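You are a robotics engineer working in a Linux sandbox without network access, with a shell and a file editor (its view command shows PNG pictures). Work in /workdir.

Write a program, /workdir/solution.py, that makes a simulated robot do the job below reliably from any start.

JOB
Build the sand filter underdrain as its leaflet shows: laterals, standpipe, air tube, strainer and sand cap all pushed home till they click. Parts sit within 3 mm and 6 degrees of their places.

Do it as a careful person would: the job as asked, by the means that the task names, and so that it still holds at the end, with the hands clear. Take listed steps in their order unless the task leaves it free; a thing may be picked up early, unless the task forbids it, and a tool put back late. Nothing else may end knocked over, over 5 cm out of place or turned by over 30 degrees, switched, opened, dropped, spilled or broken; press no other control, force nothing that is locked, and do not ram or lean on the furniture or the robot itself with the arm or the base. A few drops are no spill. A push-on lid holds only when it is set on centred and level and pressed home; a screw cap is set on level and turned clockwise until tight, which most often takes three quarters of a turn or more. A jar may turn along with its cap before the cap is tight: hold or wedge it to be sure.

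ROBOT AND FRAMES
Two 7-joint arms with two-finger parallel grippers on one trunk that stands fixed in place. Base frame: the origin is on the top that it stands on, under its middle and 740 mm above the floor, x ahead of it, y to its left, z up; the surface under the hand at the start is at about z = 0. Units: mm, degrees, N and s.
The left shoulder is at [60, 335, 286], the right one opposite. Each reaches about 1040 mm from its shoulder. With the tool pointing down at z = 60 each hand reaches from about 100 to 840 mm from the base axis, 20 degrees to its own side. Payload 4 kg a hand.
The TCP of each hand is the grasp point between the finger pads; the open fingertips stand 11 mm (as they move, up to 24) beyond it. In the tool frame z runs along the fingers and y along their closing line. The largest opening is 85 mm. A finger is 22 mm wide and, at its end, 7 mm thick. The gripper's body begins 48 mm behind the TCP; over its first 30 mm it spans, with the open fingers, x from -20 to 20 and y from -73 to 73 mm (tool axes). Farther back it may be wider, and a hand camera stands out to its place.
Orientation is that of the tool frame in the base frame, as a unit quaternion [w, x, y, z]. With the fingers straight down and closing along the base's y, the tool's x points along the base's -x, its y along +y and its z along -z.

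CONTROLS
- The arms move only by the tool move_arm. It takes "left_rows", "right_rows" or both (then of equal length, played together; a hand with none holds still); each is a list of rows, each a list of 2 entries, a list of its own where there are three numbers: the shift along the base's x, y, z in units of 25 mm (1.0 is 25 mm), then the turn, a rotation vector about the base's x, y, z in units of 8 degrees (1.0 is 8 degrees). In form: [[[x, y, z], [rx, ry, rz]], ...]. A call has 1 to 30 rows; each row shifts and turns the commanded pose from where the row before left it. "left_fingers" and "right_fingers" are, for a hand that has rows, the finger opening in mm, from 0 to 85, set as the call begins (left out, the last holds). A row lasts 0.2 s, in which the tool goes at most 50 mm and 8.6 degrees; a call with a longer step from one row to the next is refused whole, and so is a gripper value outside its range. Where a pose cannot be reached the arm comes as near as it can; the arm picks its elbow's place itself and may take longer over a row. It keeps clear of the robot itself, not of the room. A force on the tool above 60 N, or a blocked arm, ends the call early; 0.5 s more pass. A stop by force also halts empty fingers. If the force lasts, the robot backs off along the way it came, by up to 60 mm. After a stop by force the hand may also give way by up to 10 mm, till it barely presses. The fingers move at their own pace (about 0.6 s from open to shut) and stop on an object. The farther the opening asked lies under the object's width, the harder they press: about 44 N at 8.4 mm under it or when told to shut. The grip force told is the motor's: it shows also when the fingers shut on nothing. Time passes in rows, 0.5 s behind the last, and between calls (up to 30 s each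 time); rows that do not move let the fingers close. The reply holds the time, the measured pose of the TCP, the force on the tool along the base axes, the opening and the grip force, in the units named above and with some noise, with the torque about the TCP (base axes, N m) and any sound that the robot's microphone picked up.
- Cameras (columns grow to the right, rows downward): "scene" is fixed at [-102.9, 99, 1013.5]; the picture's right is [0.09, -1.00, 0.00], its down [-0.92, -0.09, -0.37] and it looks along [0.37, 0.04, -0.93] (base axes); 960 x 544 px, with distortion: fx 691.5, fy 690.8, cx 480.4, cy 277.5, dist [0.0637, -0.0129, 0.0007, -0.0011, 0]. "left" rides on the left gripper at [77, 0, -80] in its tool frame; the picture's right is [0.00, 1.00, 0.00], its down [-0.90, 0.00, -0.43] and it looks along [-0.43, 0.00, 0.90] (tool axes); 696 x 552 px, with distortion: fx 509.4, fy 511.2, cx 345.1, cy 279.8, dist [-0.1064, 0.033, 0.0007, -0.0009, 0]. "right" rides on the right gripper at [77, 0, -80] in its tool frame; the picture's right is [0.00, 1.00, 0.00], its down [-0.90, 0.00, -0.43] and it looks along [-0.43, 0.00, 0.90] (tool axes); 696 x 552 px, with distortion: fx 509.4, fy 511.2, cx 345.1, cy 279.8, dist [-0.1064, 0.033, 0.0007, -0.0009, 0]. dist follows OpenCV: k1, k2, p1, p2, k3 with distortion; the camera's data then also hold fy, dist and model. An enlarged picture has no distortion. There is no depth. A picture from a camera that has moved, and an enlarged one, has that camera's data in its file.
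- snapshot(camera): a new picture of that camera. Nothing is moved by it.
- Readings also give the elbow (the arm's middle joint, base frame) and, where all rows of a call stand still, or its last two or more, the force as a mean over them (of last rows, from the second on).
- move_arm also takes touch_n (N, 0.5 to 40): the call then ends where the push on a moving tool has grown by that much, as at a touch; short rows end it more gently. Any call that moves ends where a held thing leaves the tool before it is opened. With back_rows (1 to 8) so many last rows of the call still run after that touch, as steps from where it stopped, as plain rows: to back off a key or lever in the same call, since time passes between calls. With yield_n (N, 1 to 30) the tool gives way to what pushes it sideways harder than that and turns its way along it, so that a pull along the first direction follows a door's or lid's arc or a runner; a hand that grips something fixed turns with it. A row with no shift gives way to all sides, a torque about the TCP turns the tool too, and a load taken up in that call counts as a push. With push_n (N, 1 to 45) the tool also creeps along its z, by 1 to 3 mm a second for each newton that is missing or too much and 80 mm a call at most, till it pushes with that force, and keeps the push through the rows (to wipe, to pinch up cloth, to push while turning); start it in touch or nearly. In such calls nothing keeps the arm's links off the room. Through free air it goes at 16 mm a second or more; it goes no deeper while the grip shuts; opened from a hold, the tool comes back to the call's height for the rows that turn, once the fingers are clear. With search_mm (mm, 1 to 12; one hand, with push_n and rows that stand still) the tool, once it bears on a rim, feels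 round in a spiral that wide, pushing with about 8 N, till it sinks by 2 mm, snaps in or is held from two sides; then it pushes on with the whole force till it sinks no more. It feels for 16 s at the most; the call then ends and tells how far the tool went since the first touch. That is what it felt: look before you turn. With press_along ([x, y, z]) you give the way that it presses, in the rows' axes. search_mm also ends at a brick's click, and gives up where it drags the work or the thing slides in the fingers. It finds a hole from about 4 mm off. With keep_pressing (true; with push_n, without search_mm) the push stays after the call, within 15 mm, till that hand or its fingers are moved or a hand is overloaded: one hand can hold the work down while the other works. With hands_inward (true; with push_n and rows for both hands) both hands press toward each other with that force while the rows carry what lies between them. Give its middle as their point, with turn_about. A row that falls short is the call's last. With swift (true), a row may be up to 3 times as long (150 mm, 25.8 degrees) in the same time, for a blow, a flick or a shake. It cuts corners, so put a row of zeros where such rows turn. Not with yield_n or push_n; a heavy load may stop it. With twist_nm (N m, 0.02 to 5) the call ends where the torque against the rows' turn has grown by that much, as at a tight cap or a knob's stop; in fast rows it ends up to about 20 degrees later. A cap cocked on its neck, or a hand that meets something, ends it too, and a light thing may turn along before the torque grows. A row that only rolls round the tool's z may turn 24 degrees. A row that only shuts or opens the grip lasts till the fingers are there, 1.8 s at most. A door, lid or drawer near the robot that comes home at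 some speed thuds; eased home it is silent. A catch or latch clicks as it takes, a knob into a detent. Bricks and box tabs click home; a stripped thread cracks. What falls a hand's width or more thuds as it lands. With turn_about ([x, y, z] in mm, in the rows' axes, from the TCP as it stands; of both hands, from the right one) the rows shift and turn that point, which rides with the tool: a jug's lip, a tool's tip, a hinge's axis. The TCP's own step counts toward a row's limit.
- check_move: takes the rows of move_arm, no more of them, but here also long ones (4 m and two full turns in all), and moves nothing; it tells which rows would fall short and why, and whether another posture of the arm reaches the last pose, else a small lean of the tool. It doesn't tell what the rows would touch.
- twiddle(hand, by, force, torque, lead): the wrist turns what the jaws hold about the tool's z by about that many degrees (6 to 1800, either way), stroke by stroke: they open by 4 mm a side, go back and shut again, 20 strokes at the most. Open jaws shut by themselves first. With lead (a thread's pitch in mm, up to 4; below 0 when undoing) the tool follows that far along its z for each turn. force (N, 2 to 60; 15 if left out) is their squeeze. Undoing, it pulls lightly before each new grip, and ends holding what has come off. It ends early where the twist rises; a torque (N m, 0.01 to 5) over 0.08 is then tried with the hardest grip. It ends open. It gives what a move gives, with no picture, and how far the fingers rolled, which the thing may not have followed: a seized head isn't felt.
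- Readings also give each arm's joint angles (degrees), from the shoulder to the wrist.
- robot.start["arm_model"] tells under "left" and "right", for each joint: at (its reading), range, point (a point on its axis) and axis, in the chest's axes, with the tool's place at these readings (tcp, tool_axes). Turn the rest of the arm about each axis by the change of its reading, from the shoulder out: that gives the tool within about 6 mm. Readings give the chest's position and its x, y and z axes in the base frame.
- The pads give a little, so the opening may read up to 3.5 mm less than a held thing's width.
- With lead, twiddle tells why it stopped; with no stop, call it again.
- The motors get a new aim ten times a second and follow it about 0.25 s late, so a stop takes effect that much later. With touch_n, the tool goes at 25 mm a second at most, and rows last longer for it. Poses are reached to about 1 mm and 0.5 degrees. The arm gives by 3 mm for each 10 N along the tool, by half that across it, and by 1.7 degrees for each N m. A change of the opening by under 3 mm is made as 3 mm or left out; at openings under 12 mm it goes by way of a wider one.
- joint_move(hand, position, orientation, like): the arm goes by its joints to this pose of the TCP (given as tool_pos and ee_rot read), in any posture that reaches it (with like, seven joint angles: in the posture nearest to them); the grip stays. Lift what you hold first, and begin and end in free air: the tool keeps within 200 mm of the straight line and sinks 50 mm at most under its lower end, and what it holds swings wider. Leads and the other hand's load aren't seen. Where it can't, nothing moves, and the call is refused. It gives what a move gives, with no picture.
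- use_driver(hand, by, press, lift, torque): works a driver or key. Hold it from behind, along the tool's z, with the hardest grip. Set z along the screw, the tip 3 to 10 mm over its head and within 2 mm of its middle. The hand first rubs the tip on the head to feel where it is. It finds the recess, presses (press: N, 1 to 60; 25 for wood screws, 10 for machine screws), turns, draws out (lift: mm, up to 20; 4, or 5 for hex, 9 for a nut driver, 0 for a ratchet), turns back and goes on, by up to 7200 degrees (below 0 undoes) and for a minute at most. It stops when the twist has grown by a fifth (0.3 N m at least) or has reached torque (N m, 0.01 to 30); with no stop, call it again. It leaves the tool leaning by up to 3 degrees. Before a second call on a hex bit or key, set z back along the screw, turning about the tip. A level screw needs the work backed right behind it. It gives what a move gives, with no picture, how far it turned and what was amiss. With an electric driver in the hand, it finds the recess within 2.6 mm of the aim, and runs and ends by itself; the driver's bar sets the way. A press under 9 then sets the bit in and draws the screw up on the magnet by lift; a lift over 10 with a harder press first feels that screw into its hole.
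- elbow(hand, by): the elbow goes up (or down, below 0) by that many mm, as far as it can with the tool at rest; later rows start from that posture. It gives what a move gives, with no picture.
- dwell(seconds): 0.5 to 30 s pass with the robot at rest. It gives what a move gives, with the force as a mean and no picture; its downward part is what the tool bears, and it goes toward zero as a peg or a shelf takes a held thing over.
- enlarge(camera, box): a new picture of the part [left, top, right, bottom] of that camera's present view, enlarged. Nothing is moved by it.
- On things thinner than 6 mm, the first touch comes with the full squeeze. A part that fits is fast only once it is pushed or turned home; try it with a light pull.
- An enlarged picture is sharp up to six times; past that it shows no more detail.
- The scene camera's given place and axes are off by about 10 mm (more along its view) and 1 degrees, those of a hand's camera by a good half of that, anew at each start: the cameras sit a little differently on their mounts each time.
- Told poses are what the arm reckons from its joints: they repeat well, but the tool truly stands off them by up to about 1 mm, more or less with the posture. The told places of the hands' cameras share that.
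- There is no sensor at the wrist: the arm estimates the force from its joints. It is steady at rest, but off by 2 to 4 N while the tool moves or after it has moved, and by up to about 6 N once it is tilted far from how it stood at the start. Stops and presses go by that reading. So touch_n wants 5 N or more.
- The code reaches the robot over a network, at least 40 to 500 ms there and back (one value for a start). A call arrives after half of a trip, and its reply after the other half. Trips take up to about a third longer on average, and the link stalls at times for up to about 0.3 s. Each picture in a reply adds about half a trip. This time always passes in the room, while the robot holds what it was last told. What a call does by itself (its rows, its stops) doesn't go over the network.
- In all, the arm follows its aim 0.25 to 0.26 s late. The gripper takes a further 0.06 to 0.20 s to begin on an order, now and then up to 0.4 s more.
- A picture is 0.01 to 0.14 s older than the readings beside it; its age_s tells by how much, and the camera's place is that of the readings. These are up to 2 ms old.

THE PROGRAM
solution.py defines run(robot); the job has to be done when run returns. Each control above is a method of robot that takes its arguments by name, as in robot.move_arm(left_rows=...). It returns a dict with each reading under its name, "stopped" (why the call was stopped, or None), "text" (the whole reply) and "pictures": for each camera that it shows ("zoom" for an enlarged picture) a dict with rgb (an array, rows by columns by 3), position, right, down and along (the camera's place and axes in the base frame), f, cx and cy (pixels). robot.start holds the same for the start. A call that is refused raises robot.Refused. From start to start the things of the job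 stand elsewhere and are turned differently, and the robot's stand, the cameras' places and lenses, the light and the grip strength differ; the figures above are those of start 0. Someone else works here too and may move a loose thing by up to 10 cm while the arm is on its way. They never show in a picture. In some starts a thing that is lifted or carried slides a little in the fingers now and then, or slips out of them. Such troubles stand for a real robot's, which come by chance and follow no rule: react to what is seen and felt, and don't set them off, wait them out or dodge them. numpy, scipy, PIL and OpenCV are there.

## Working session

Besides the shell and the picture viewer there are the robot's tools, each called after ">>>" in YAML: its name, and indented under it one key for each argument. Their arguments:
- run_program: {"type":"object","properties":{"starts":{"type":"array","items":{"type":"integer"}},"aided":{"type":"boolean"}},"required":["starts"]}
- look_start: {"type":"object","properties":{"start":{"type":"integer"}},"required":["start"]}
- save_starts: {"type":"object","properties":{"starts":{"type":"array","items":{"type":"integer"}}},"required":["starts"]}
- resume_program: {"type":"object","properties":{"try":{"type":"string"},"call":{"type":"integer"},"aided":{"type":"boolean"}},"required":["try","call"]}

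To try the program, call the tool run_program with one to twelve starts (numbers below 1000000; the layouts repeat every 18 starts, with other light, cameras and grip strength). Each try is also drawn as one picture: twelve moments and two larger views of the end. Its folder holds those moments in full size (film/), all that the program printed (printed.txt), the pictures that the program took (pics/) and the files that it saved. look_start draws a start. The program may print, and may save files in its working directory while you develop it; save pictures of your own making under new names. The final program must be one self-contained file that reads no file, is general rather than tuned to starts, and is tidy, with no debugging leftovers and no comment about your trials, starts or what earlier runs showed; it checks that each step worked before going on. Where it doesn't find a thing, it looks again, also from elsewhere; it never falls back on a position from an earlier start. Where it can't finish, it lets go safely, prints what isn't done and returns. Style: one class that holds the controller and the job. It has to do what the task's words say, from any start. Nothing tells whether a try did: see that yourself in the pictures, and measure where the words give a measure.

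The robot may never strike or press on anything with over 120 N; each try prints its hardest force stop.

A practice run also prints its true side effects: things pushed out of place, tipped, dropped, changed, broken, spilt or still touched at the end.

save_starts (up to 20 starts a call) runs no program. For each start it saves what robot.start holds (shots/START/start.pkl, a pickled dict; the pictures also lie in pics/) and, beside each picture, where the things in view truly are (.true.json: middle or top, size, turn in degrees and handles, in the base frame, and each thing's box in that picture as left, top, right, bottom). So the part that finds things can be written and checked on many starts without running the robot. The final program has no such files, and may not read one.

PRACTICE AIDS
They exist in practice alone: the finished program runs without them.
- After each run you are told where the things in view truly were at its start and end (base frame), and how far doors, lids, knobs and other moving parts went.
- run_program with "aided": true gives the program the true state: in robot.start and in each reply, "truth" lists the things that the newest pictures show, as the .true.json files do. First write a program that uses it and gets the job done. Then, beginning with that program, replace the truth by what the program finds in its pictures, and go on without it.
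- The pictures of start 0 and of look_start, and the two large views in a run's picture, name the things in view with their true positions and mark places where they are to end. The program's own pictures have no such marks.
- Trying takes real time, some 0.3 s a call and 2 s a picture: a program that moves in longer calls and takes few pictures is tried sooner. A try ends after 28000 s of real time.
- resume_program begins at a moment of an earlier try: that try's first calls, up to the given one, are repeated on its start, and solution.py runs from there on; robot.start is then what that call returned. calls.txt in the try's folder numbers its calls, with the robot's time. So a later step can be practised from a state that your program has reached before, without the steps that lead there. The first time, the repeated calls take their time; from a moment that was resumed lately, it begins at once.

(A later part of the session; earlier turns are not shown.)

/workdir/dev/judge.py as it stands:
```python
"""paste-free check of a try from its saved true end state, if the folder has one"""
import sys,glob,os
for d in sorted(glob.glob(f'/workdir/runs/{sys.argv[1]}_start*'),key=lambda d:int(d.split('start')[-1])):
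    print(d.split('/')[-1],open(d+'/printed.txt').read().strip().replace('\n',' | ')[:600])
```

>>> run_program:
  starts: [303,306,307,308,310,311,312,314,315,316,317,319]
  aided: false

```text
start 303: the program ran to its end; ended at 1635 s after 968 calls; force stops 0; side effects: none; picture: runs/033_start303/film.png
truly, at the start (base frame, mm): tube brace middle [429.0, -20.0, 15.0], turned 145.0 degrees; diffuser basket middle [435.0, -111.0, 34.0], turned 79.0 degrees; slotted lateral middle [212.0, 302.0, 27.0], turned 0.0 degrees; slotted lateral middle [264.0, 302.0, 27.0], turned 0.0 degrees; slotted lateral middle [316.0, 302.0, 27.0], turned 0.0 degrees; slotted lateral middle [368.0, 302.0, 27.0], turned 0.0 degrees; slotted lateral middle [420.0, 302.0, 27.0], turned 0.0 degrees; slotted lateral middle [472.0, 302.0, 27.0], turned 0.0 degrees; grey standpipe middle [320.0, -222.0, 31.0], turned -90.0 degrees; air tube middle [489.0, -116.0, 27.0], turned 180.0 degrees; air strainer middle [230.0, -50.0, 17.0], turned 96.0 degrees; sand cap middle [213.0, -103.0, 18.0], turned -30.0 degrees; underdrain hub middle [320.0, 60.0, 44.0], turned -90.0 degrees; underdrain board middle [340.0, 60.0, 14.0], turned -90.0 degrees; underdrain leaflet middle [619.0, -40.0, 133.0], turned -90.0 degrees; vacuum head leaflet middle [619.0, 390.0, 133.0], turned -90.0 degrees
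truly, at the end (base frame, mm): tube brace middle [309.0, 61.0, 215.0], turned -89.0 degrees; diffuser basket middle [321.0, 61.0, 246.0], turned 113.0 degrees; slotted lateral middle [241.0, 14.0, 39.0], turned -60.0 degrees; slotted lateral middle [401.0, 107.0, 39.0], turned 120.0 degrees; slotted lateral middle [321.0, 153.0, 39.0], turned 0.0 degrees; slotted lateral middle [321.0, -32.0, 39.0], turned -180.0 degrees; slotted lateral middle [401.0, 14.0, 39.0], turned -120.0 degrees; slotted lateral middle [241.0, 107.0, 39.0], turned 60.0 degrees; grey standpipe middle [321.0, 60.0, 175.0], turned 33.0 degrees; air tube middle [285.0, 60.0, 171.0], turned 29.0 degrees; air strainer middle [285.0, 60.0, 290.0], turned -120.0 degrees; sand cap middle [321.0, 60.0, 289.0], turned 6.0 degrees; kit box leaflet middle [504.0, -460.0, 121.0], turned -90.0 degrees; orange swim shorts middle [360.0, 573.0, 9.0], its own corners (two of the hem, then the upper outer ends) [[422.0, 391.0, 4.0], [436.0, 411.0, 13.0], [514.0, 525.0, 2.0], [514.0, 514.0, 14.0]], the middle of its top edge [518.0, 704.0, 17.0], 33% lying open; teal swim shirt middle [304.0, -419.0, 11.0], its own corners (two of the hem, then the upper outer ends) [[280.0, -299.0, 13.0], [346.0, -301.0, 9.0], [374.0, -388.0, 9.0], [232.0, -386.0, 11.0]], the middle of its top edge [302.0, -294.0, 8.0], 27% lying open; silver electrode plate middle [165.0, -585.0, 71.0], turned -90.0 degrees
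The underdrain is built.

start 306: the program ran to its end; ended at 1613 s after 1075 calls; force stops 0; side effects: none; picture: runs/033_start306/film.png
truly, at the start (base frame, mm): tube brace middle [208.0, 89.0, 15.0], turned -62.0 degrees; diffuser basket middle [434.0, -24.0, 34.0], turned 149.0 degrees; slotted lateral middle [212.0, 352.0, 27.0], turned 0.0 degrees; slotted lateral middle [264.0, 352.0, 27.0], turned 0.0 degrees; slotted lateral middle [316.0, 352.0, 27.0], turned 0.0 degrees; slotted lateral middle [368.0, 352.0, 27.0], turned 0.0 degrees; slotted lateral middle [420.0, 352.0, 27.0], turned 0.0 degrees; slotted lateral middle [472.0, 352.0, 27.0], turned 0.0 degrees; grey standpipe middle [320.0, -172.0, 31.0], turned -90.0 degrees; air tube middle [489.0, -66.0, 27.0], turned 180.0 degrees; air strainer middle [484.0, 167.0, 17.0], turned -103.0 degrees; sand cap middle [213.0, 190.0, 18.0], turned -81.0 degrees; underdrain hub middle [320.0, 110.0, 44.0], turned -90.0 degrees; orange swim shorts middle [360.0, 623.0, 9.0], its own corners (two of the hem, then the upper outer ends) [[422.0, 441.0, 4.0], [436.0, 461.0, 13.0], [514.0, 575.0, 2.0], [514.0, 564.0, 14.0]], the middle of its top edge [518.0, 754.0, 17.0], 33% lying open; underdrain leaflet middle [619.0, 10.0, 133.0], turned -90.0 degrees; underdrain board middle [340.0, 110.0, 14.0], turned -90.0 degrees
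truly, at the end (base frame, mm): tube brace middle [308.0, 109.0, 215.0], turned -91.0 degrees; diffuser basket middle [320.0, 109.0, 246.0], turned 140.0 degrees; slotted lateral middle [401.0, 154.0, 39.0], turned 119.0 degrees; slotted lateral middle [319.0, 17.0, 39.0], turned 179.0 degrees; slotted lateral middle [322.0, 202.0, 39.0], turned -1.0 degrees; slotted lateral middle [240.0, 64.0, 39.0], turned -61.0 degrees; slotted lateral middle [400.0, 62.0, 39.0], turned -121.0 degrees; slotted lateral middle [241.0, 157.0, 39.0], turned -121.0 degrees; grey standpipe middle [320.0, 109.0, 175.0], turned 33.0 degrees; air tube middle [284.0, 110.0, 171.0], turned -31.0 degrees; air strainer middle [284.0, 110.0, 290.0], turned 127.0 degrees; sand cap middle [320.0, 109.0, 289.0], turned -133.0 degrees; kit box leaflet middle [504.0, -410.0, 121.0], turned -90.0 degrees; orange swim shorts middle [360.0, 623.0, 9.0], its own corners (two of the hem, then the upper outer ends) [[422.0, 441.0, 4.0], [436.0, 461.0, 13.0], [514.0, 575.0, 2.0], [514.0, 564.0, 14.0]], the middle of its top edge [518.0, 754.0, 17.0], 33% lying open; teal swim shirt middle [304.0, -369.0, 11.0], its own corners (two of the hem, then the upper outer ends) [[280.0, -249.0, 13.0], [346.0, -251.0, 9.0], [374.0, -338.0, 9.0], [232.0, -336.0, 11.0]], the middle of its top edge [302.0, -244.0, 8.0], 27% lying open; silver electrode plate middle [165.0, -535.0, 71.0], turned -90.0 degrees
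Setback: the lateral is not in the fingers
The underdrain is built.

start 307: the program ran to its end; ended at 1454 s after 1020 calls; force stops 0; side effects: none; picture: runs/033_start307/film.png
truly, at the start (base frame, mm): tube brace middle [452.0, -2.0, 15.0], turned 3.0 degrees; diffuser basket middle [197.0, -20.0, 34.0], turned -77.0 degrees; slotted lateral middle [212.0, 302.0, 27.0], turned 0.0 degrees; slotted lateral middle [264.0, 302.0, 27.0], turned 0.0 degrees; slotted lateral middle [316.0, 302.0, 27.0], turned 0.0 degrees; slotted lateral middle [368.0, 302.0, 27.0], turned 0.0 degrees; slotted lateral middle [420.0, 302.0, 27.0], turned 0.0 degrees; slotted lateral middle [472.0, 302.0, 27.0], turned 0.0 degrees; grey standpipe middle [320.0, -222.0, 31.0], turned -90.0 degrees; air tube middle [489.0, -116.0, 27.0], turned 180.0 degrees; air strainer middle [318.0, -154.0, 17.0], turned -168.0 degrees; sand cap middle [205.0, 158.0, 18.0], turned 143.0 degrees; vacuum head leaflet middle [619.0, 390.0, 133.0], turned -90.0 degrees; underdrain leaflet middle [619.0, -40.0, 133.0], turned -90.0 degrees; underdrain hub middle [320.0, 60.0, 44.0], turned -90.0 degrees; underdrain board middle [340.0, 60.0, 14.0], turned -90.0 degrees
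truly, at the end (base frame, mm): tube brace middle [307.0, 61.0, 215.0], turned -89.0 degrees; diffuser basket middle [320.0, 61.0, 246.0], turned -107.0 degrees; slotted lateral middle [240.0, 15.0, 39.0], turned -60.0 degrees; slotted lateral middle [400.0, 107.0, 39.0], turned 120.0 degrees; slotted lateral middle [320.0, 153.0, 39.0], turned 0.0 degrees; slotted lateral middle [320.0, -32.0, 39.0], turned -180.0 degrees; slotted lateral middle [400.0, 15.0, 39.0], turned -120.0 degrees; slotted lateral middle [240.0, 107.0, 39.0], turned 60.0 degrees; grey standpipe middle [320.0, 61.0, 175.0], turned 34.0 degrees; air tube middle [284.0, 61.0, 171.0], turned -45.0 degrees; air strainer middle [284.0, 61.0, 290.0], turned -138.0 degrees; sand cap middle [320.0, 61.0, 289.0], turned 108.0 degrees; kit box leaflet middle [504.0, -460.0, 121.0], turned -90.0 degrees; orange swim shorts middle [360.0, 573.0, 9.0], its own corners (two of the hem, then the upper outer ends) [[422.0, 391.0, 4.0], [436.0, 411.0, 13.0], [514.0, 525.0, 2.0], [514.0, 514.0, 14.0]], the middle of its top edge [518.0, 704.0, 17.0], 33% lying open; teal swim shirt middle [304.0, -419.0, 11.0], its own corners (two of the hem, then the upper outer ends) [[280.0, -299.0, 13.0], [346.0, -301.0, 9.0], [374.0, -388.0, 9.0], [232.0, -386.0, 11.0]], the middle of its top edge [302.0, -294.0, 8.0], 27% lying open; silver electrode plate middle [165.0, -585.0, 71.0], turned -90.0 degrees
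The underdrain is built.

start 308: the program ran to its end; ended at 1738 s after 1280 calls; force stops 0; side effects: none; picture: runs/033_start308/film.png
truly, at the start (base frame, mm): tube brace middle [163.0, -125.0, 15.0], turned 69.0 degrees; diffuser basket middle [144.0, 11.0, 34.0], turned -167.0 degrees; slotted lateral middle [162.0, 302.0, 27.0], turned 0.0 degrees; slotted lateral middle [214.0, 302.0, 27.0], turned 0.0 degrees; slotted lateral middle [266.0, 302.0, 27.0], turned 0.0 degrees; slotted lateral middle [318.0, 302.0, 27.0], turned 0.0 degrees; slotted lateral middle [370.0, 302.0, 27.0], turned 0.0 degrees; slotted lateral middle [422.0, 302.0, 27.0], turned 0.0 degrees; grey standpipe middle [270.0, -222.0, 31.0], turned -90.0 degrees; air tube middle [439.0, -116.0, 27.0], turned 180.0 degrees; air strainer middle [98.0, 80.0, 8.0], turned 135.0 degrees; sand cap middle [391.0, -145.0, 18.0], turned 54.0 degrees; underdrain leaflet middle [569.0, -40.0, 133.0], turned -90.0 degrees; underdrain hub middle [270.0, 60.0, 44.0], turned -90.0 degrees; underdrain board middle [290.0, 60.0, 14.0], turned -90.0 degrees; vacuum head leaflet middle [569.0, 390.0, 133.0], turned -90.0 degrees
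truly, at the end (base frame, mm): tube brace middle [259.0, 61.0, 215.0], turned -90.0 degrees; diffuser basket middle [271.0, 61.0, 246.0], turned 163.0 degrees; slotted lateral middle [191.0, 107.0, 39.0], turned -120.0 degrees; slotted lateral middle [271.0, 153.0, 39.0], turned 0.0 degrees; slotted lateral middle [351.0, 106.0, 39.0], turned 120.0 degrees; slotted lateral middle [270.0, -32.0, 39.0], turned 180.0 degrees; slotted lateral middle [191.0, 15.0, 39.0], turned -61.0 degrees; slotted lateral middle [351.0, 14.0, 39.0], turned -120.0 degrees; grey standpipe middle [271.0, 61.0, 175.0], turned 47.0 degrees; air tube middle [235.0, 61.0, 171.0], turned -45.0 degrees; air strainer middle [235.0, 61.0, 290.0], turned 156.0 degrees; sand cap middle [271.0, 61.0, 289.0], turned -37.0 degrees; kit box leaflet middle [454.0, -460.0, 121.0], turned -90.0 degrees; orange swim shorts middle [310.0, 573.0, 9.0], its own corners (two of the hem, then the upper outer ends) [[372.0, 391.0, 4.0], [386.0, 411.0, 13.0], [464.0, 525.0, 2.0], [464.0, 514.0, 14.0]], the middle of its top edge [468.0, 704.0, 17.0], 33% lying open; teal swim shirt middle [254.0, -419.0, 11.0], its own corners (two of the hem, then the upper outer ends) [[230.0, -299.0, 13.0], [296.0, -301.0, 9.0], [324.0, -388.0, 9.0], [182.0, -386.0, 11.0]], the middle of its top edge [252.0, -294.0, 8.0], 27% lying open; vacuum head leaflet middle [569.0, 390.0, 133.0], turned -90.0 degrees
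truly, parts that move: kitchen scale tare button slides from 0 (shut) to 2 (open) mm: -0 at the start, -0 to -0 on the way, -0 at the end
Setback: the brace does not go in
The underdrain is built.

start 310: the program ran to its end; ended at 1628 s after 1133 calls; force stops 0; side effects: none; picture: runs/033_start310/film.png
truly, at the start (base frame, mm): tube brace middle [153.0, 127.0, 15.0], turned -12.0 degrees; diffuser basket middle [372.0, 127.0, 34.0], turned -105.0 degrees; slotted lateral middle [162.0, 352.0, 27.0], turned 0.0 degrees; slotted lateral middle [214.0, 352.0, 27.0], turned 0.0 degrees; slotted lateral middle [266.0, 352.0, 27.0], turned 0.0 degrees; slotted lateral middle [318.0, 352.0, 27.0], turned 0.0 degrees; slotted lateral middle [370.0, 352.0, 27.0], turned 0.0 degrees; slotted lateral middle [422.0, 352.0, 27.0], turned 0.0 degrees; grey standpipe middle [270.0, -172.0, 31.0], turned -90.0 degrees; air tube middle [439.0, -66.0, 27.0], turned 180.0 degrees; air strainer middle [317.0, 33.0, 17.0], turned 19.0 degrees; sand cap middle [118.0, 19.0, 16.0], turned 71.0 degrees; vacuum head leaflet middle [569.0, 440.0, 133.0], turned -90.0 degrees; underdrain leaflet middle [569.0, 10.0, 133.0], turned -90.0 degrees; underdrain hub middle [270.0, 110.0, 44.0], turned -90.0 degrees; orange swim shorts middle [310.0, 623.0, 9.0], its own corners (two of the hem, then the upper outer ends) [[372.0, 441.0, 4.0], [386.0, 461.0, 13.0], [464.0, 575.0, 2.0], [464.0, 564.0, 14.0]], the middle of its top edge [468.0, 754.0, 17.0], 33% lying open
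truly, at the end (base frame, mm): tube brace middle [260.0, 109.0, 215.0], turned -91.0 degrees; diffuser basket middle [272.0, 110.0, 246.0], turned -51.0 degrees; slotted lateral middle [273.0, 202.0, 39.0], turned -1.0 degrees; slotted lateral middle [270.0, 17.0, 39.0], turned -1.0 degrees; slotted lateral middle [352.0, 154.0, 39.0], turned 119.0 degrees; slotted lateral middle [351.0, 62.0, 39.0], turned -121.0 degrees; slotted lateral middle [191.0, 64.0, 39.0], turned -61.0 degrees; slotted lateral middle [192.0, 157.0, 39.0], turned 59.0 degrees; grey standpipe middle [272.0, 109.0, 175.0], turned 33.0 degrees; air tube middle [236.0, 110.0, 171.0], turned 179.0 degrees; air strainer middle [236.0, 110.0, 290.0], turned 145.0 degrees; sand cap middle [272.0, 109.0, 289.0], turned 5.0 degrees; kit box leaflet middle [454.0, -410.0, 121.0], turned -90.0 degrees; orange swim shorts middle [310.0, 623.0, 9.0], its own corners (two of the hem, then the upper outer ends) [[372.0, 441.0, 4.0], [386.0, 461.0, 13.0], [464.0, 575.0, 2.0], [464.0, 564.0, 14.0]], the middle of its top edge [468.0, 754.0, 17.0], 33% lying open; vacuum head leaflet middle [569.0, 440.0, 133.0], turned -90.0 degrees; teal swim shirt middle [254.0, -369.0, 11.0], its own corners (two of the hem, then the upper outer ends) [[230.0, -249.0, 13.0], [296.0, -251.0, 9.0], [324.0, -338.0, 9.0], [182.0, -336.0, 11.0]], the middle of its top edge [252.0, -244.0, 8.0], 27% lying open
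truly, parts that move: kitchen scale tare button slides from 0 (shut) to 2 (open) mm: -0 at the start, -0 to -0 on the way, -0 at the end
Setback: the air tube is not in the fingers
Setback: the air tube is not to be made out in the fingers
The underdrain is built.

start 311: the program ran to its end; ended at 1822 s after 1061 calls; force stops 0; side effects: none; picture: runs/033_start311/film.png
truly, at the start (base frame, mm): tube brace middle [136.0, 70.0, 15.0], turned 112.0 degrees; diffuser basket middle [136.0, -8.0, 34.0], turned 103.0 degrees; slotted lateral middle [162.0, 302.0, 27.0], turned 0.0 degrees; slotted lateral middle [214.0, 302.0, 27.0], turned 0.0 degrees; slotted lateral middle [266.0, 302.0, 27.0], turned 0.0 degrees; slotted lateral middle [318.0, 302.0, 27.0], turned 0.0 degrees; slotted lateral middle [370.0, 302.0, 27.0], turned 0.0 degrees; slotted lateral middle [422.0, 302.0, 27.0], turned 0.0 degrees; grey standpipe middle [270.0, -222.0, 31.0], turned -90.0 degrees; air tube middle [439.0, -116.0, 27.0], turned 180.0 degrees; air strainer middle [167.0, 138.0, 17.0], turned -153.0 degrees; sand cap middle [242.0, -129.0, 18.0], turned 66.0 degrees; vacuum head leaflet middle [569.0, 390.0, 133.0], turned -90.0 degrees; underdrain leaflet middle [569.0, -40.0, 133.0], turned -90.0 degrees; underdrain hub middle [270.0, 60.0, 44.0], turned -90.0 degrees; underdrain board middle [290.0, 60.0, 14.0], turned -90.0 degrees
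truly, at the end (base frame, mm): tube brace middle [260.0, 60.0, 215.0], turned -89.0 degrees; diffuser basket middle [271.0, 60.0, 246.0], turned 85.0 degrees; slotted lateral middle [191.0, 105.0, 39.0], turned -120.0 degrees; slotted lateral middle [271.0, 152.0, 39.0], turned 1.0 degrees; slotted lateral middle [351.0, 107.0, 39.0], turned 120.0 degrees; slotted lateral middle [273.0, -33.0, 39.0], turned -179.0 degrees; slotted lateral middle [352.0, 14.0, 39.0], turned -119.0 degrees; slotted lateral middle [192.0, 13.0, 39.0], turned -60.0 degrees; grey standpipe middle [272.0, 60.0, 175.0], turned 49.0 degrees; air tube middle [236.0, 59.0, 171.0], turned -45.0 degrees; air strainer middle [236.0, 59.0, 290.0], turned 159.0 degrees; sand cap middle [272.0, 60.0, 289.0], turned 19.0 degrees; kit box leaflet middle [454.0, -460.0, 121.0], turned -90.0 degrees; orange swim shorts middle [310.0, 573.0, 9.0], its own corners (two of the hem, then the upper outer ends) [[372.0, 391.0, 4.0], [386.0, 411.0, 13.0], [464.0, 525.0, 2.0], [464.0, 514.0, 14.0]], the middle of its top edge [468.0, 704.0, 17.0], 33% lying open; teal swim shirt middle [254.0, -419.0, 11.0], its own corners (two of the hem, then the upper outer ends) [[230.0, -299.0, 13.0], [296.0, -301.0, 9.0], [324.0, -388.0, 9.0], [182.0, -386.0, 11.0]], the middle of its top edge [252.0, -294.0, 8.0], 27% lying open; vacuum head leaflet middle [569.0, 390.0, 133.0], turned -90.0 degrees
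truly, parts that move: kitchen scale tare button slides from 0 (shut) to 2 (open) mm: -0 at the start, -0 to -0 on the way, -0 at the end
Setback: the brace is not in the fingers
The underdrain is built.

start 312: the program ran to its end; ended at 1902 s after 1020 calls; force stops 0; side effects: none; picture: runs/033_start312/film.png
truly, at the start (base frame, mm): tube brace middle [215.0, 178.0, 15.0], turned 94.0 degrees; diffuser basket middle [112.0, -70.0, 25.0], turned -103.0 degrees; slotted lateral middle [212.0, 302.0, 27.0], turned 0.0 degrees; slotted lateral middle [264.0, 302.0, 27.0], turned 0.0 degrees; slotted lateral middle [316.0, 302.0, 27.0], turned 0.0 degrees; slotted lateral middle [368.0, 302.0, 27.0], turned 0.0 degrees; slotted lateral middle [420.0, 302.0, 27.0], turned 0.0 degrees; slotted lateral middle [472.0, 302.0, 27.0], turned 0.0 degrees; grey standpipe middle [320.0, -222.0, 31.0], turned -90.0 degrees; air tube middle [489.0, -116.0, 27.0], turned 180.0 degrees; air strainer middle [398.0, -79.0, 17.0], turned 151.0 degrees; sand cap middle [184.0, 61.0, 18.0], turned 114.0 degrees; underdrain hub middle [320.0, 60.0, 44.0], turned -90.0 degrees; underdrain board middle [340.0, 60.0, 14.0], turned -90.0 degrees; vacuum head leaflet middle [619.0, 390.0, 133.0], turned -90.0 degrees; underdrain leaflet middle [619.0, -40.0, 133.0], turned -90.0 degrees
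truly, at the end (base frame, mm): tube brace middle [310.0, 60.0, 215.0], turned -91.0 degrees; diffuser basket middle [321.0, 60.0, 246.0], turned 147.0 degrees; slotted lateral middle [242.0, 108.0, 39.0], turned 59.0 degrees; slotted lateral middle [402.0, 106.0, 39.0], turned -61.0 degrees; slotted lateral middle [323.0, 153.0, 39.0], turned -1.0 degrees; slotted lateral middle [241.0, 15.0, 39.0], turned -61.0 degrees; slotted lateral middle [321.0, -32.0, 39.0], turned 179.0 degrees; slotted lateral middle [401.0, 13.0, 39.0], turned 59.0 degrees; grey standpipe middle [322.0, 61.0, 175.0], turned 33.0 degrees; air tube middle [286.0, 61.0, 171.0], turned -46.0 degrees; air strainer middle [286.0, 61.0, 290.0], turned -161.0 degrees; sand cap middle [322.0, 61.0, 289.0], turned 176.0 degrees; kit box leaflet middle [504.0, -460.0, 121.0], turned -90.0 degrees; orange swim shorts middle [360.0, 573.0, 9.0], its own corners (two of the hem, then the upper outer ends) [[422.0, 391.0, 4.0], [436.0, 411.0, 13.0], [514.0, 525.0, 2.0], [514.0, 514.0, 14.0]], the middle of its top edge [518.0, 704.0, 17.0], 33% lying open; teal swim shirt middle [304.0, -419.0, 11.0], its own corners (two of the hem, then the upper outer ends) [[280.0, -299.0, 13.0], [346.0, -301.0, 9.0], [374.0, -388.0, 9.0], [232.0, -386.0, 11.0]], the middle of its top edge [302.0, -294.0, 8.0], 27% lying open; silver electrode plate middle [165.0, -585.0, 71.0], turned -90.0 degrees
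Setback: the lateral is not in the fingers
Setback: the lateral is not in the fingers
The underdrain is built.

start 314: the program ran to its end; ended at 1724 s after 1030 calls; force stops 0; side effects: none; picture: runs/033_start314/film.png
truly, at the start (base frame, mm): tube brace middle [134.0, 142.0, 15.0], turned 154.0 degrees; diffuser basket middle [204.0, -6.0, 34.0], turned 113.0 degrees; slotted lateral middle [162.0, 352.0, 27.0], turned 0.0 degrees; slotted lateral middle [214.0, 352.0, 27.0], turned 0.0 degrees; slotted lateral middle [266.0, 352.0, 27.0], turned 0.0 degrees; slotted lateral middle [318.0, 352.0, 27.0], turned 0.0 degrees; slotted lateral middle [370.0, 352.0, 27.0], turned 0.0 degrees; slotted lateral middle [422.0, 352.0, 27.0], turned 0.0 degrees; grey standpipe middle [270.0, -172.0, 31.0], turned -90.0 degrees; air tube middle [439.0, -66.0, 27.0], turned 180.0 degrees; air strainer middle [142.0, 217.0, 17.0], turned -77.0 degrees; sand cap middle [391.0, 56.0, 18.0], turned -26.0 degrees; underdrain leaflet middle [569.0, 10.0, 133.0], turned -90.0 degrees; underdrain hub middle [270.0, 110.0, 44.0], turned -90.0 degrees; vacuum head leaflet middle [569.0, 440.0, 133.0], turned -90.0 degrees; underdrain board middle [290.0, 110.0, 14.0], turned -90.0 degrees
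truly, at the end (base frame, mm): tube brace middle [260.0, 110.0, 215.0], turned -91.0 degrees; diffuser basket middle [271.0, 110.0, 246.0], turned 70.0 degrees; slotted lateral middle [273.0, 202.0, 39.0], turned -1.0 degrees; slotted lateral middle [271.0, 18.0, 39.0], turned -1.0 degrees; slotted lateral middle [352.0, 155.0, 39.0], turned 119.0 degrees; slotted lateral middle [351.0, 63.0, 39.0], turned -121.0 degrees; slotted lateral middle [192.0, 157.0, 39.0], turned 59.0 degrees; slotted lateral middle [191.0, 65.0, 39.0], turned 119.0 degrees; grey standpipe middle [272.0, 110.0, 175.0], turned 34.0 degrees; air tube middle [236.0, 111.0, 171.0], turned -31.0 degrees; air strainer middle [236.0, 111.0, 290.0], turned -61.0 degrees; sand cap middle [272.0, 110.0, 289.0], turned -19.0 degrees; kit box leaflet middle [454.0, -410.0, 121.0], turned -90.0 degrees; orange swim shorts middle [310.0, 623.0, 9.0], its own corners (two of the hem, then the upper outer ends) [[372.0, 441.0, 4.0], [386.0, 461.0, 13.0], [464.0, 575.0, 2.0], [464.0, 564.0, 14.0]], the middle of its top edge [468.0, 754.0, 17.0], 33% lying open; vacuum head leaflet middle [569.0, 440.0, 133.0], turned -90.0 degrees; teal swim shirt middle [254.0, -369.0, 11.0], its own corners (two of the hem, then the upper outer ends) [[230.0, -249.0, 13.0], [296.0, -251.0, 9.0], [324.0, -338.0, 9.0], [182.0, -336.0, 11.0]], the middle of its top edge [252.0, -244.0, 8.0], 27% lying open
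The underdrain is built.

start 315: the program ran to its end; ended at 1703 s after 1051 calls; force stops 0; side effects: none; picture: runs/033_start315/film.png
truly, at the start (base frame, mm): tube brace middle [391.0, -4.0, 15.0], turned 20.0 degrees; diffuser basket middle [156.0, 19.0, 34.0], turned -25.0 degrees; slotted lateral middle [162.0, 352.0, 27.0], turned 0.0 degrees; slotted lateral middle [214.0, 352.0, 27.0], turned 0.0 degrees; slotted lateral middle [266.0, 352.0, 27.0], turned 0.0 degrees; slotted lateral middle [318.0, 352.0, 27.0], turned 0.0 degrees; slotted lateral middle [370.0, 352.0, 27.0], turned 0.0 degrees; slotted lateral middle [422.0, 352.0, 27.0], turned 0.0 degrees; grey standpipe middle [270.0, -172.0, 31.0], turned -90.0 degrees; air tube middle [439.0, -66.0, 27.0], turned 180.0 degrees; air strainer middle [403.0, 214.0, 17.0], turned -103.0 degrees; sand cap middle [259.0, -9.0, 18.0], turned 110.0 degrees; vacuum head leaflet middle [569.0, 440.0, 133.0], turned -90.0 degrees; underdrain leaflet middle [569.0, 10.0, 133.0], turned -90.0 degrees; orange swim shorts middle [310.0, 623.0, 9.0], its own corners (two of the hem, then the upper outer ends) [[372.0, 441.0, 4.0], [386.0, 461.0, 13.0], [464.0, 575.0, 2.0], [464.0, 564.0, 14.0]], the middle of its top edge [468.0, 754.0, 17.0], 33% lying open; underdrain hub middle [270.0, 110.0, 44.0], turned -90.0 degrees
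truly, at the end (base frame, mm): tube brace middle [259.0, 110.0, 215.0], turned -90.0 degrees; diffuser basket middle [271.0, 110.0, 246.0], turned -59.0 degrees; slotted lateral middle [272.0, 202.0, 39.0], turned 0.0 degrees; slotted lateral middle [270.0, 17.0, 39.0], turned -1.0 degrees; slotted lateral middle [351.0, 156.0, 39.0], turned 120.0 degrees; slotted lateral middle [351.0, 63.0, 39.0], turned -120.0 degrees; slotted lateral middle [191.0, 64.0, 39.0], turned -60.0 degrees; slotted lateral middle [191.0, 156.0, 39.0], turned 60.0 degrees; grey standpipe middle [271.0, 110.0, 175.0], turned 34.0 degrees; air tube middle [235.0, 110.0, 171.0], turned -30.0 degrees; air strainer middle [235.0, 110.0, 290.0], turned -149.0 degrees; sand cap middle [271.0, 110.0, 289.0], turned 48.0 degrees; kit box leaflet middle [454.0, -410.0, 121.0], turned -90.0 degrees; orange swim shorts middle [310.0, 623.0, 9.0], its own corners (two of the hem, then the upper outer ends) [[372.0, 441.0, 4.0], [386.0, 461.0, 13.0], [464.0, 575.0, 2.0], [464.0, 564.0, 14.0]], the middle of its top edge [468.0, 754.0, 17.0], 33% lying open; vacuum head leaflet middle [569.0, 440.0, 133.0], turned -90.0 degrees; teal swim shirt middle [254.0, -369.0, 11.0], its own corners (two of the hem, then the upper outer ends) [[230.0, -249.0, 13.0], [296.0, -251.0, 9.0], [324.0, -338.0, 9.0], [182.0, -336.0, 11.0]], the middle of its top edge [252.0, -244.0, 8.0], 27% lying open
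truly, parts that move: kitchen scale tare button slides from 0 (shut) to 2 (open) mm: -0 at the start, -0 to -0 on the way, -0 at the end
Setback: the brace is not in the fingers
Setback: the strainer is not where it was
The underdrain is built.

start 316: the program ran to its end; ended at 1391 s after 978 calls; force stops 0; side effects: none; picture: runs/033_start316/film.png
truly, at the start (base frame, mm): tube brace middle [171.0, 81.0, 14.0], turned -154.0 degrees; diffuser basket middle [238.0, -4.0, 34.0], turned 106.0 degrees; slotted lateral middle [212.0, 352.0, 27.0], turned 0.0 degrees; slotted lateral middle [264.0, 352.0, 27.0], turned 0.0 degrees; slotted lateral middle [316.0, 352.0, 27.0], turned 0.0 degrees; slotted lateral middle [368.0, 352.0, 27.0], turned 0.0 degrees; slotted lateral middle [420.0, 352.0, 27.0], turned 0.0 degrees; slotted lateral middle [472.0, 352.0, 27.0], turned 0.0 degrees; grey standpipe middle [320.0, -172.0, 31.0], turned -90.0 degrees; air tube middle [489.0, -66.0, 27.0], turned 180.0 degrees; air strainer middle [490.0, 254.0, 17.0], turned 91.0 degrees; sand cap middle [441.0, -32.0, 18.0], turned -161.0 degrees; underdrain hub middle [320.0, 110.0, 44.0], turned -90.0 degrees; underdrain board middle [340.0, 110.0, 14.0], turned -90.0 degrees; vacuum head leaflet middle [619.0, 440.0, 133.0], turned -90.0 degrees; underdrain leaflet middle [619.0, 10.0, 133.0], turned -90.0 degrees
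truly, at the end (base frame, mm): tube brace middle [310.0, 111.0, 215.0], turned -91.0 degrees; diffuser basket middle [321.0, 111.0, 246.0], turned 81.0 degrees; slotted lateral middle [403.0, 155.0, 39.0], turned 119.0 degrees; slotted lateral middle [320.0, 18.0, 39.0], turned 179.0 degrees; slotted lateral middle [323.0, 203.0, 39.0], turned -1.0 degrees; slotted lateral middle [241.0, 65.0, 39.0], turned -61.0 degrees; slotted lateral middle [401.0, 63.0, 39.0], turned -121.0 degrees; slotted lateral middle [243.0, 158.0, 39.0], turned -121.0 degrees; grey standpipe middle [322.0, 110.0, 175.0], turned 32.0 degrees; air tube middle [286.0, 111.0, 171.0], turned -31.0 degrees; air strainer middle [286.0, 111.0, 290.0], turned -148.0 degrees; sand cap middle [322.0, 110.0, 289.0], turned -69.0 degrees; kit box leaflet middle [504.0, -410.0, 121.0], turned -90.0 degrees; orange swim shorts middle [360.0, 623.0, 9.0], its own corners (two of the hem, then the upper outer ends) [[422.0, 441.0, 4.0], [436.0, 461.0, 13.0], [514.0, 575.0, 2.0], [514.0, 564.0, 14.0]], the middle of its top edge [518.0, 754.0, 17.0], 33% lying open; teal swim shirt middle [304.0, -369.0, 11.0], its own corners (two of the hem, then the upper outer ends) [[280.0, -249.0, 13.0], [346.0, -251.0, 9.0], [374.0, -338.0, 9.0], [232.0, -336.0, 11.0]], the middle of its top edge [302.0, -244.0, 8.0], 27% lying open; silver electrode plate middle [165.0, -535.0, 71.0], turned -90.0 degrees
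The underdrain is built.

start 317: the program ran to its end; ended at 1332 s after 978 calls; force stops 0; side effects: none; picture: runs/033_start317/film.png
truly, at the start (base frame, mm): tube brace middle [233.0, -68.0, 15.0], turned -146.0 degrees; diffuser basket middle [289.0, -156.0, 34.0], turned 10.0 degrees; slotted lateral middle [212.0, 302.0, 27.0], turned 0.0 degrees; slotted lateral middle [264.0, 302.0, 27.0], turned 0.0 degrees; slotted lateral middle [316.0, 302.0, 27.0], turned 0.0 degrees; slotted lateral middle [368.0, 302.0, 27.0], turned 0.0 degrees; slotted lateral middle [420.0, 302.0, 27.0], turned 0.0 degrees; slotted lateral middle [472.0, 302.0, 27.0], turned 0.0 degrees; grey standpipe middle [320.0, -222.0, 31.0], turned -90.0 degrees; air tube middle [489.0, -116.0, 27.0], turned 180.0 degrees; air strainer middle [479.0, 209.0, 17.0], turned 53.0 degrees; sand cap middle [227.0, 39.0, 18.0], turned -117.0 degrees; underdrain hub middle [320.0, 60.0, 44.0], turned -90.0 degrees; underdrain board middle [340.0, 60.0, 14.0], turned -90.0 degrees; underdrain leaflet middle [619.0, -40.0, 133.0], turned -90.0 degrees; vacuum head leaflet middle [619.0, 390.0, 133.0], turned -90.0 degrees
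truly, at the end (base frame, mm): tube brace middle [309.0, 60.0, 215.0], turned -91.0 degrees; diffuser basket middle [321.0, 59.0, 246.0], turned 44.0 degrees; slotted lateral middle [241.0, 14.0, 39.0], turned -60.0 degrees; slotted lateral middle [401.0, 106.0, 39.0], turned 120.0 degrees; slotted lateral middle [321.0, 153.0, 39.0], turned 0.0 degrees; slotted lateral middle [321.0, -32.0, 39.0], turned 180.0 degrees; slotted lateral middle [401.0, 14.0, 39.0], turned -120.0 degrees; slotted lateral middle [241.0, 107.0, 39.0], turned 60.0 degrees; grey standpipe middle [321.0, 60.0, 175.0], turned 34.0 degrees; air tube middle [285.0, 60.0, 171.0], turned -45.0 degrees; air strainer middle [285.0, 60.0, 290.0], turned -139.0 degrees; sand cap middle [321.0, 60.0, 289.0], turned -178.0 degrees; kit box leaflet middle [504.0, -460.0, 121.0], turned -90.0 degrees; orange swim shorts middle [360.0, 573.0, 9.0], its own corners (two of the hem, then the upper outer ends) [[422.0, 391.0, 4.0], [436.0, 411.0, 13.0], [514.0, 525.0, 2.0], [514.0, 514.0, 14.0]], the middle of its top edge [518.0, 704.0, 17.0], 33% lying open; teal swim shirt middle [304.0, -419.0, 11.0], its own corners (two of the hem, then the upper outer ends) [[280.0, -299.0, 13.0], [346.0, -301.0, 9.0], [374.0, -388.0, 9.0], [232.0, -386.0, 11.0]], the middle of its top edge [302.0, -294.0, 8.0], 27% lying open; silver electrode plate middle [165.0, -585.0, 71.0], turned -90.0 degrees
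truly, parts that move: kitchen scale tare button slides from 0 (shut) to 2 (open) mm: -0 at the start, -0 to -0 on the way, -0 at the end
The underdrain is built.

start 319: the program ran to its end; ended at 1661 s after 1085 calls; force stops 0; side effects: none; picture: runs/033_start319/film.png
truly, at the start (base frame, mm): tube brace middle [198.0, -24.0, 15.0], turned -115.0 degrees; diffuser basket middle [381.0, 38.0, 34.0], turned 117.0 degrees; slotted lateral middle [162.0, 352.0, 27.0], turned 0.0 degrees; slotted lateral middle [214.0, 352.0, 27.0], turned 0.0 degrees; slotted lateral middle [266.0, 352.0, 27.0], turned 0.0 degrees; slotted lateral middle [318.0, 352.0, 27.0], turned 0.0 degrees; slotted lateral middle [370.0, 352.0, 27.0], turned 0.0 degrees; slotted lateral middle [422.0, 352.0, 27.0], turned 0.0 degrees; grey standpipe middle [270.0, -172.0, 31.0], turned -90.0 degrees; air tube middle [439.0, -66.0, 27.0], turned 180.0 degrees; air strainer middle [140.0, 155.0, 17.0], turned 150.0 degrees; sand cap middle [210.0, -111.0, 18.0], turned 85.0 degrees; underdrain leaflet middle [569.0, 10.0, 133.0], turned -90.0 degrees; vacuum head leaflet middle [569.0, 440.0, 133.0], turned -90.0 degrees; underdrain hub middle [270.0, 110.0, 44.0], turned -90.0 degrees; underdrain board middle [290.0, 110.0, 14.0], turned -90.0 degrees
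truly, at the end (base frame, mm): tube brace middle [260.0, 109.0, 215.0], turned -89.0 degrees; diffuser basket middle [272.0, 109.0, 246.0], turned 91.0 degrees; slotted lateral middle [273.0, 201.0, 39.0], turned 0.0 degrees; slotted lateral middle [352.0, 62.0, 39.0], turned -120.0 degrees; slotted lateral middle [353.0, 155.0, 39.0], turned 119.0 degrees; slotted lateral middle [272.0, 16.0, 39.0], turned 180.0 degrees; slotted lateral middle [192.0, 63.0, 39.0], turned -61.0 degrees; slotted lateral middle [193.0, 155.0, 39.0], turned 60.0 degrees; grey standpipe middle [272.0, 109.0, 175.0], turned 33.0 degrees; air tube middle [236.0, 109.0, 171.0], turned -31.0 degrees; air strainer middle [236.0, 109.0, 290.0], turned 168.0 degrees; sand cap middle [272.0, 109.0, 289.0], turned -173.0 degrees; kit box leaflet middle [454.0, -410.0, 121.0], turned -90.0 degrees; orange swim shorts middle [310.0, 623.0, 9.0], its own corners (two of the hem, then the upper outer ends) [[372.0, 441.0, 4.0], [386.0, 461.0, 13.0], [464.0, 575.0, 2.0], [464.0, 564.0, 14.0]], the middle of its top edge [468.0, 754.0, 17.0], 33% lying open; vacuum head leaflet middle [569.0, 440.0, 133.0], turned -90.0 degrees; teal swim shirt middle [254.0, -369.0, 11.0], its own corners (two of the hem, then the upper outer ends) [[230.0, -249.0, 13.0], [296.0, -251.0, 9.0], [324.0, -338.0, 9.0], [182.0, -336.0, 11.0]], the middle of its top edge [252.0, -244.0, 8.0], 27% lying open
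truly, parts that move: kitchen scale tare button slides from 0 (shut) to 2 (open) mm: -0 at the start, -0 to -0 on the way, -0 at the end
Setback: the lateral is not to be made out in the fingers
Setback: the lateral is not where it was
The underdrain is built.
```

```bash
cd /workdir; cmp solution.py dev/final_v5.py && cmp solution.py runs/033_start303/solution.py && echo "same file as tested"; python3 dev/judge.py 033; ls runs/033_start308 runs/033_start308/film; for d in runs/033_start*; do echo "$d $(grep -c -i -E 'thud' $d/calls.txt) $(awk '{ $1="";$2="";$3=""; print}' $d/calls.txt | sort | uniq -c | sort -rn | tr -s ' ' | tr '\n' ';' | cut -c1-200)"; done
```

```text
same file as tested
033_start303 The underdrain is built.
033_start306 Setback: the lateral is not in the fingers | The underdrain is built.
033_start307 The underdrain is built.
033_start308 Setback: the brace does not go in | The underdrain is built.
033_start310 Setback: the air tube is not in the fingers | Setback: the air tube is not to be made out in the fingers | The underdrain is built.
033_start311 Setback: the brace is not in the fingers | The underdrain is built.
033_start312 Setback: the lateral is not in the fingers | Setback: the lateral is not in the fingers | The underdrain is built.
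033_start314 The underdrain is built.
033_start315 Setback: the brace is not in the fingers | Setback: the strainer is not where it was | The underdrain is built.
033_start316 The underdrain is built.
033_start317 The underdrain is built.
033_start319 Setback: the lateral is not to be made out in the fingers | Setback: the lateral is not where it was | The underdrain is built.
runs/033_start308:
calls.txt
film
film.png
pics
printed.txt
solution.py

runs/033_start308/film:
00_0s.png
01_50s.png
02_97s.png
03_162s.png
04_251s.png
05_384s.png
06_618s.png
07_761s.png
08_938s.png
09_1154s.png
10_1419s.png
11_1738s.png
runs/033_start303 0  505 move_arm; 263 joint_move; 109 dwell; 64 snapshot; 27 enlarge;
runs/033_start306 0  540 move_arm; 296 joint_move; 123 dwell; 72 snapshot; 44 enlarge;
runs/033_start307 0  538 move_arm; 264 joint_move; 117 dwell; 69 snapshot; 32 enlarge;
runs/033_start308 0  728 move_arm; 290 joint_move; 147 dwell; 82 snapshot; 33 enlarge;
runs/033_start310 0  538 move_arm; 332 joint_move; 137 dwell; 82 snapshot; 44 enlarge;
runs/033_start311 0  517 move_arm; 287 joint_move; 127 dwell; 76 snapshot; 54 enlarge;
runs/033_start312 0  500 move_arm; 293 joint_move; 119 dwell; 68 snapshot; 40 enlarge;
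runs/033_start314 0  521 move_arm; 282 joint_move; 117 dwell; 70 snapshot; 40 enlarge;
runs/033_start315 0  512 move_arm; 299 joint_move; 122 dwell; 71 snapshot; 47 enlarge;
runs/033_start316 0  492 move_arm; 275 joint_move; 110 dwell; 65 snapshot; 36 enlarge;
runs/033_start317 0  492 move_arm; 263 joint_move; 114 dwell; 68 snapshot; 41 enlarge;
runs/033_start319 0  523 move_arm; 315 joint_move; 123 dwell; 72 snapshot; 52 enlarge;
```

View /workdir/runs/033_start308/film.png

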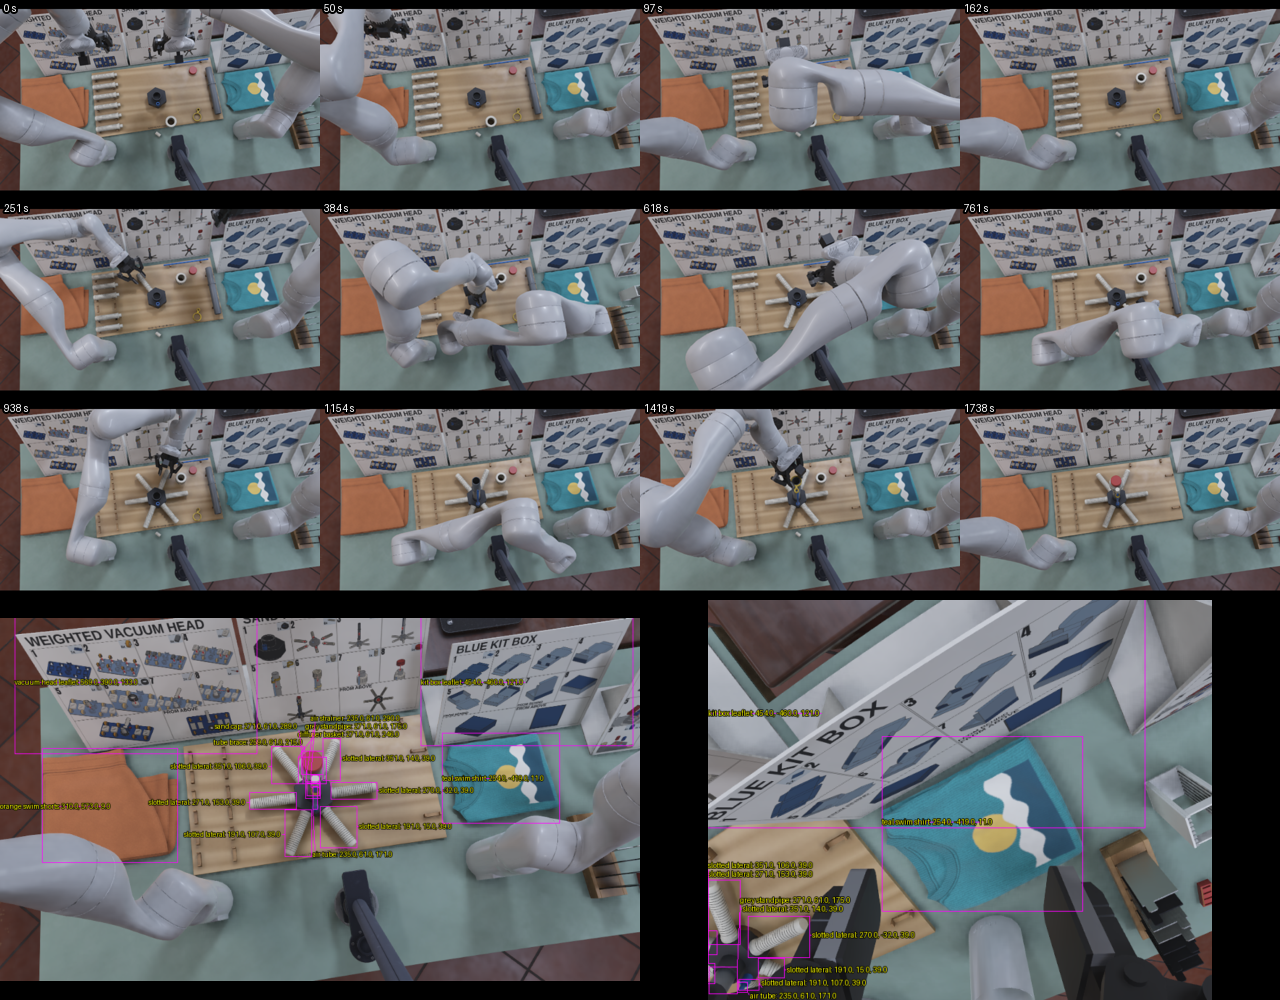

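```bash
cd /workdir; python3 - <<'E'
import cv2,glob,numpy as np
ims=[]
for d in sorted(glob.glob('runs/033_start*')):
    im=cv2.imread(sorted(glob.glob(d+'/film/11_*'))[0]); h,w=im.shape[:2]
    c=im[int(.2*h):int(.8*h),int(.27*w):int(.73*w)]; c=cv2.resize(c,(440,325),interpolation=cv2.INTER_CUBIC)
    cv2.putText(c,d[-3:],(5,22),0,.7,(0,255,255),2); ims.append(c)
cv2.imwrite('/tmp/ends033.png',np.vstack([np.hstack(ims[i:i+4]) for i in (0,4,8)]))
E
ls runs/033_start308/pics | grep png | sed -n '1,200p' | tr '\n' ' ' | cut -c1-2500; ls pics dev/*.png dev/*.jpg 2>/dev/null | head -40
```

```text
000_left.png 000_right.png 000_scene.png 012_left.png 019_left.png 024_left.png 029_left.png 044_right.png 049_right.png 053_right.png 058_right.png 063_right.png 064_zoom.png 065_zoom.png 067_zoom.png 068_zoom.png 069_zoom.png 070_zoom.png 071_zoom.png 073_zoom.png 074_zoom.png 075_zoom.png 076_zoom.png 078_zoom.png 085_right.png 086_zoom.png 097_right.png 1001_left.png 1009_left.png 1016_left.png 1017_zoom.png 1029_left.png 1034_left.png 1056_left.png 1076_left.png 107_right.png 108_zoom.png 1096_left.png 110_zoom.png 1116_left.png 1129_left.png 1144_left.png 1187_left.png 1193_left.png 1194_zoom.png 1205_left.png 1210_left.png 123_left.png 1248_left.png 124_zoom.png 1261_right.png 1262_zoom.png 1274_right.png 1279_right.png 1301_right.png 1307_right.png 1308_zoom.png 1319_right.png 1324_right.png 161_left.png 166_left.png 201_left.png 202_zoom.png 203_zoom.png 213_right.png 214_zoom.png 225_right.png 230_right.png 253_right.png 254_zoom.png 280_right.png 312_right.png 324_left.png 325_zoom.png 357_left.png 361_left.png 393_left.png 394_zoom.png 402_left.png 403_zoom.png 439_left.png 444_left.png 473_left.png 474_zoom.png 506_right.png 534_right.png 546_left.png 547_zoom.png 584_left.png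 589_left.png 622_left.png 631_left.png 632_zoom.png 666_left.png 671_left.png 706_left.png 716_right.png 717_zoom.png 730_right.png 735_right.png 763_right.png 772_right.png 773_zoom.png 786_right.png 791_right.png 805_right.png 828_right.png 842_left.png 843_zoom.png 856_left.png 861_left.png 879_left.png 896_left.png 914_left.png 932_left.png 946_left.png 959_left.png 976_left.png 
pics:
a.png
m0.png
m1.png
```

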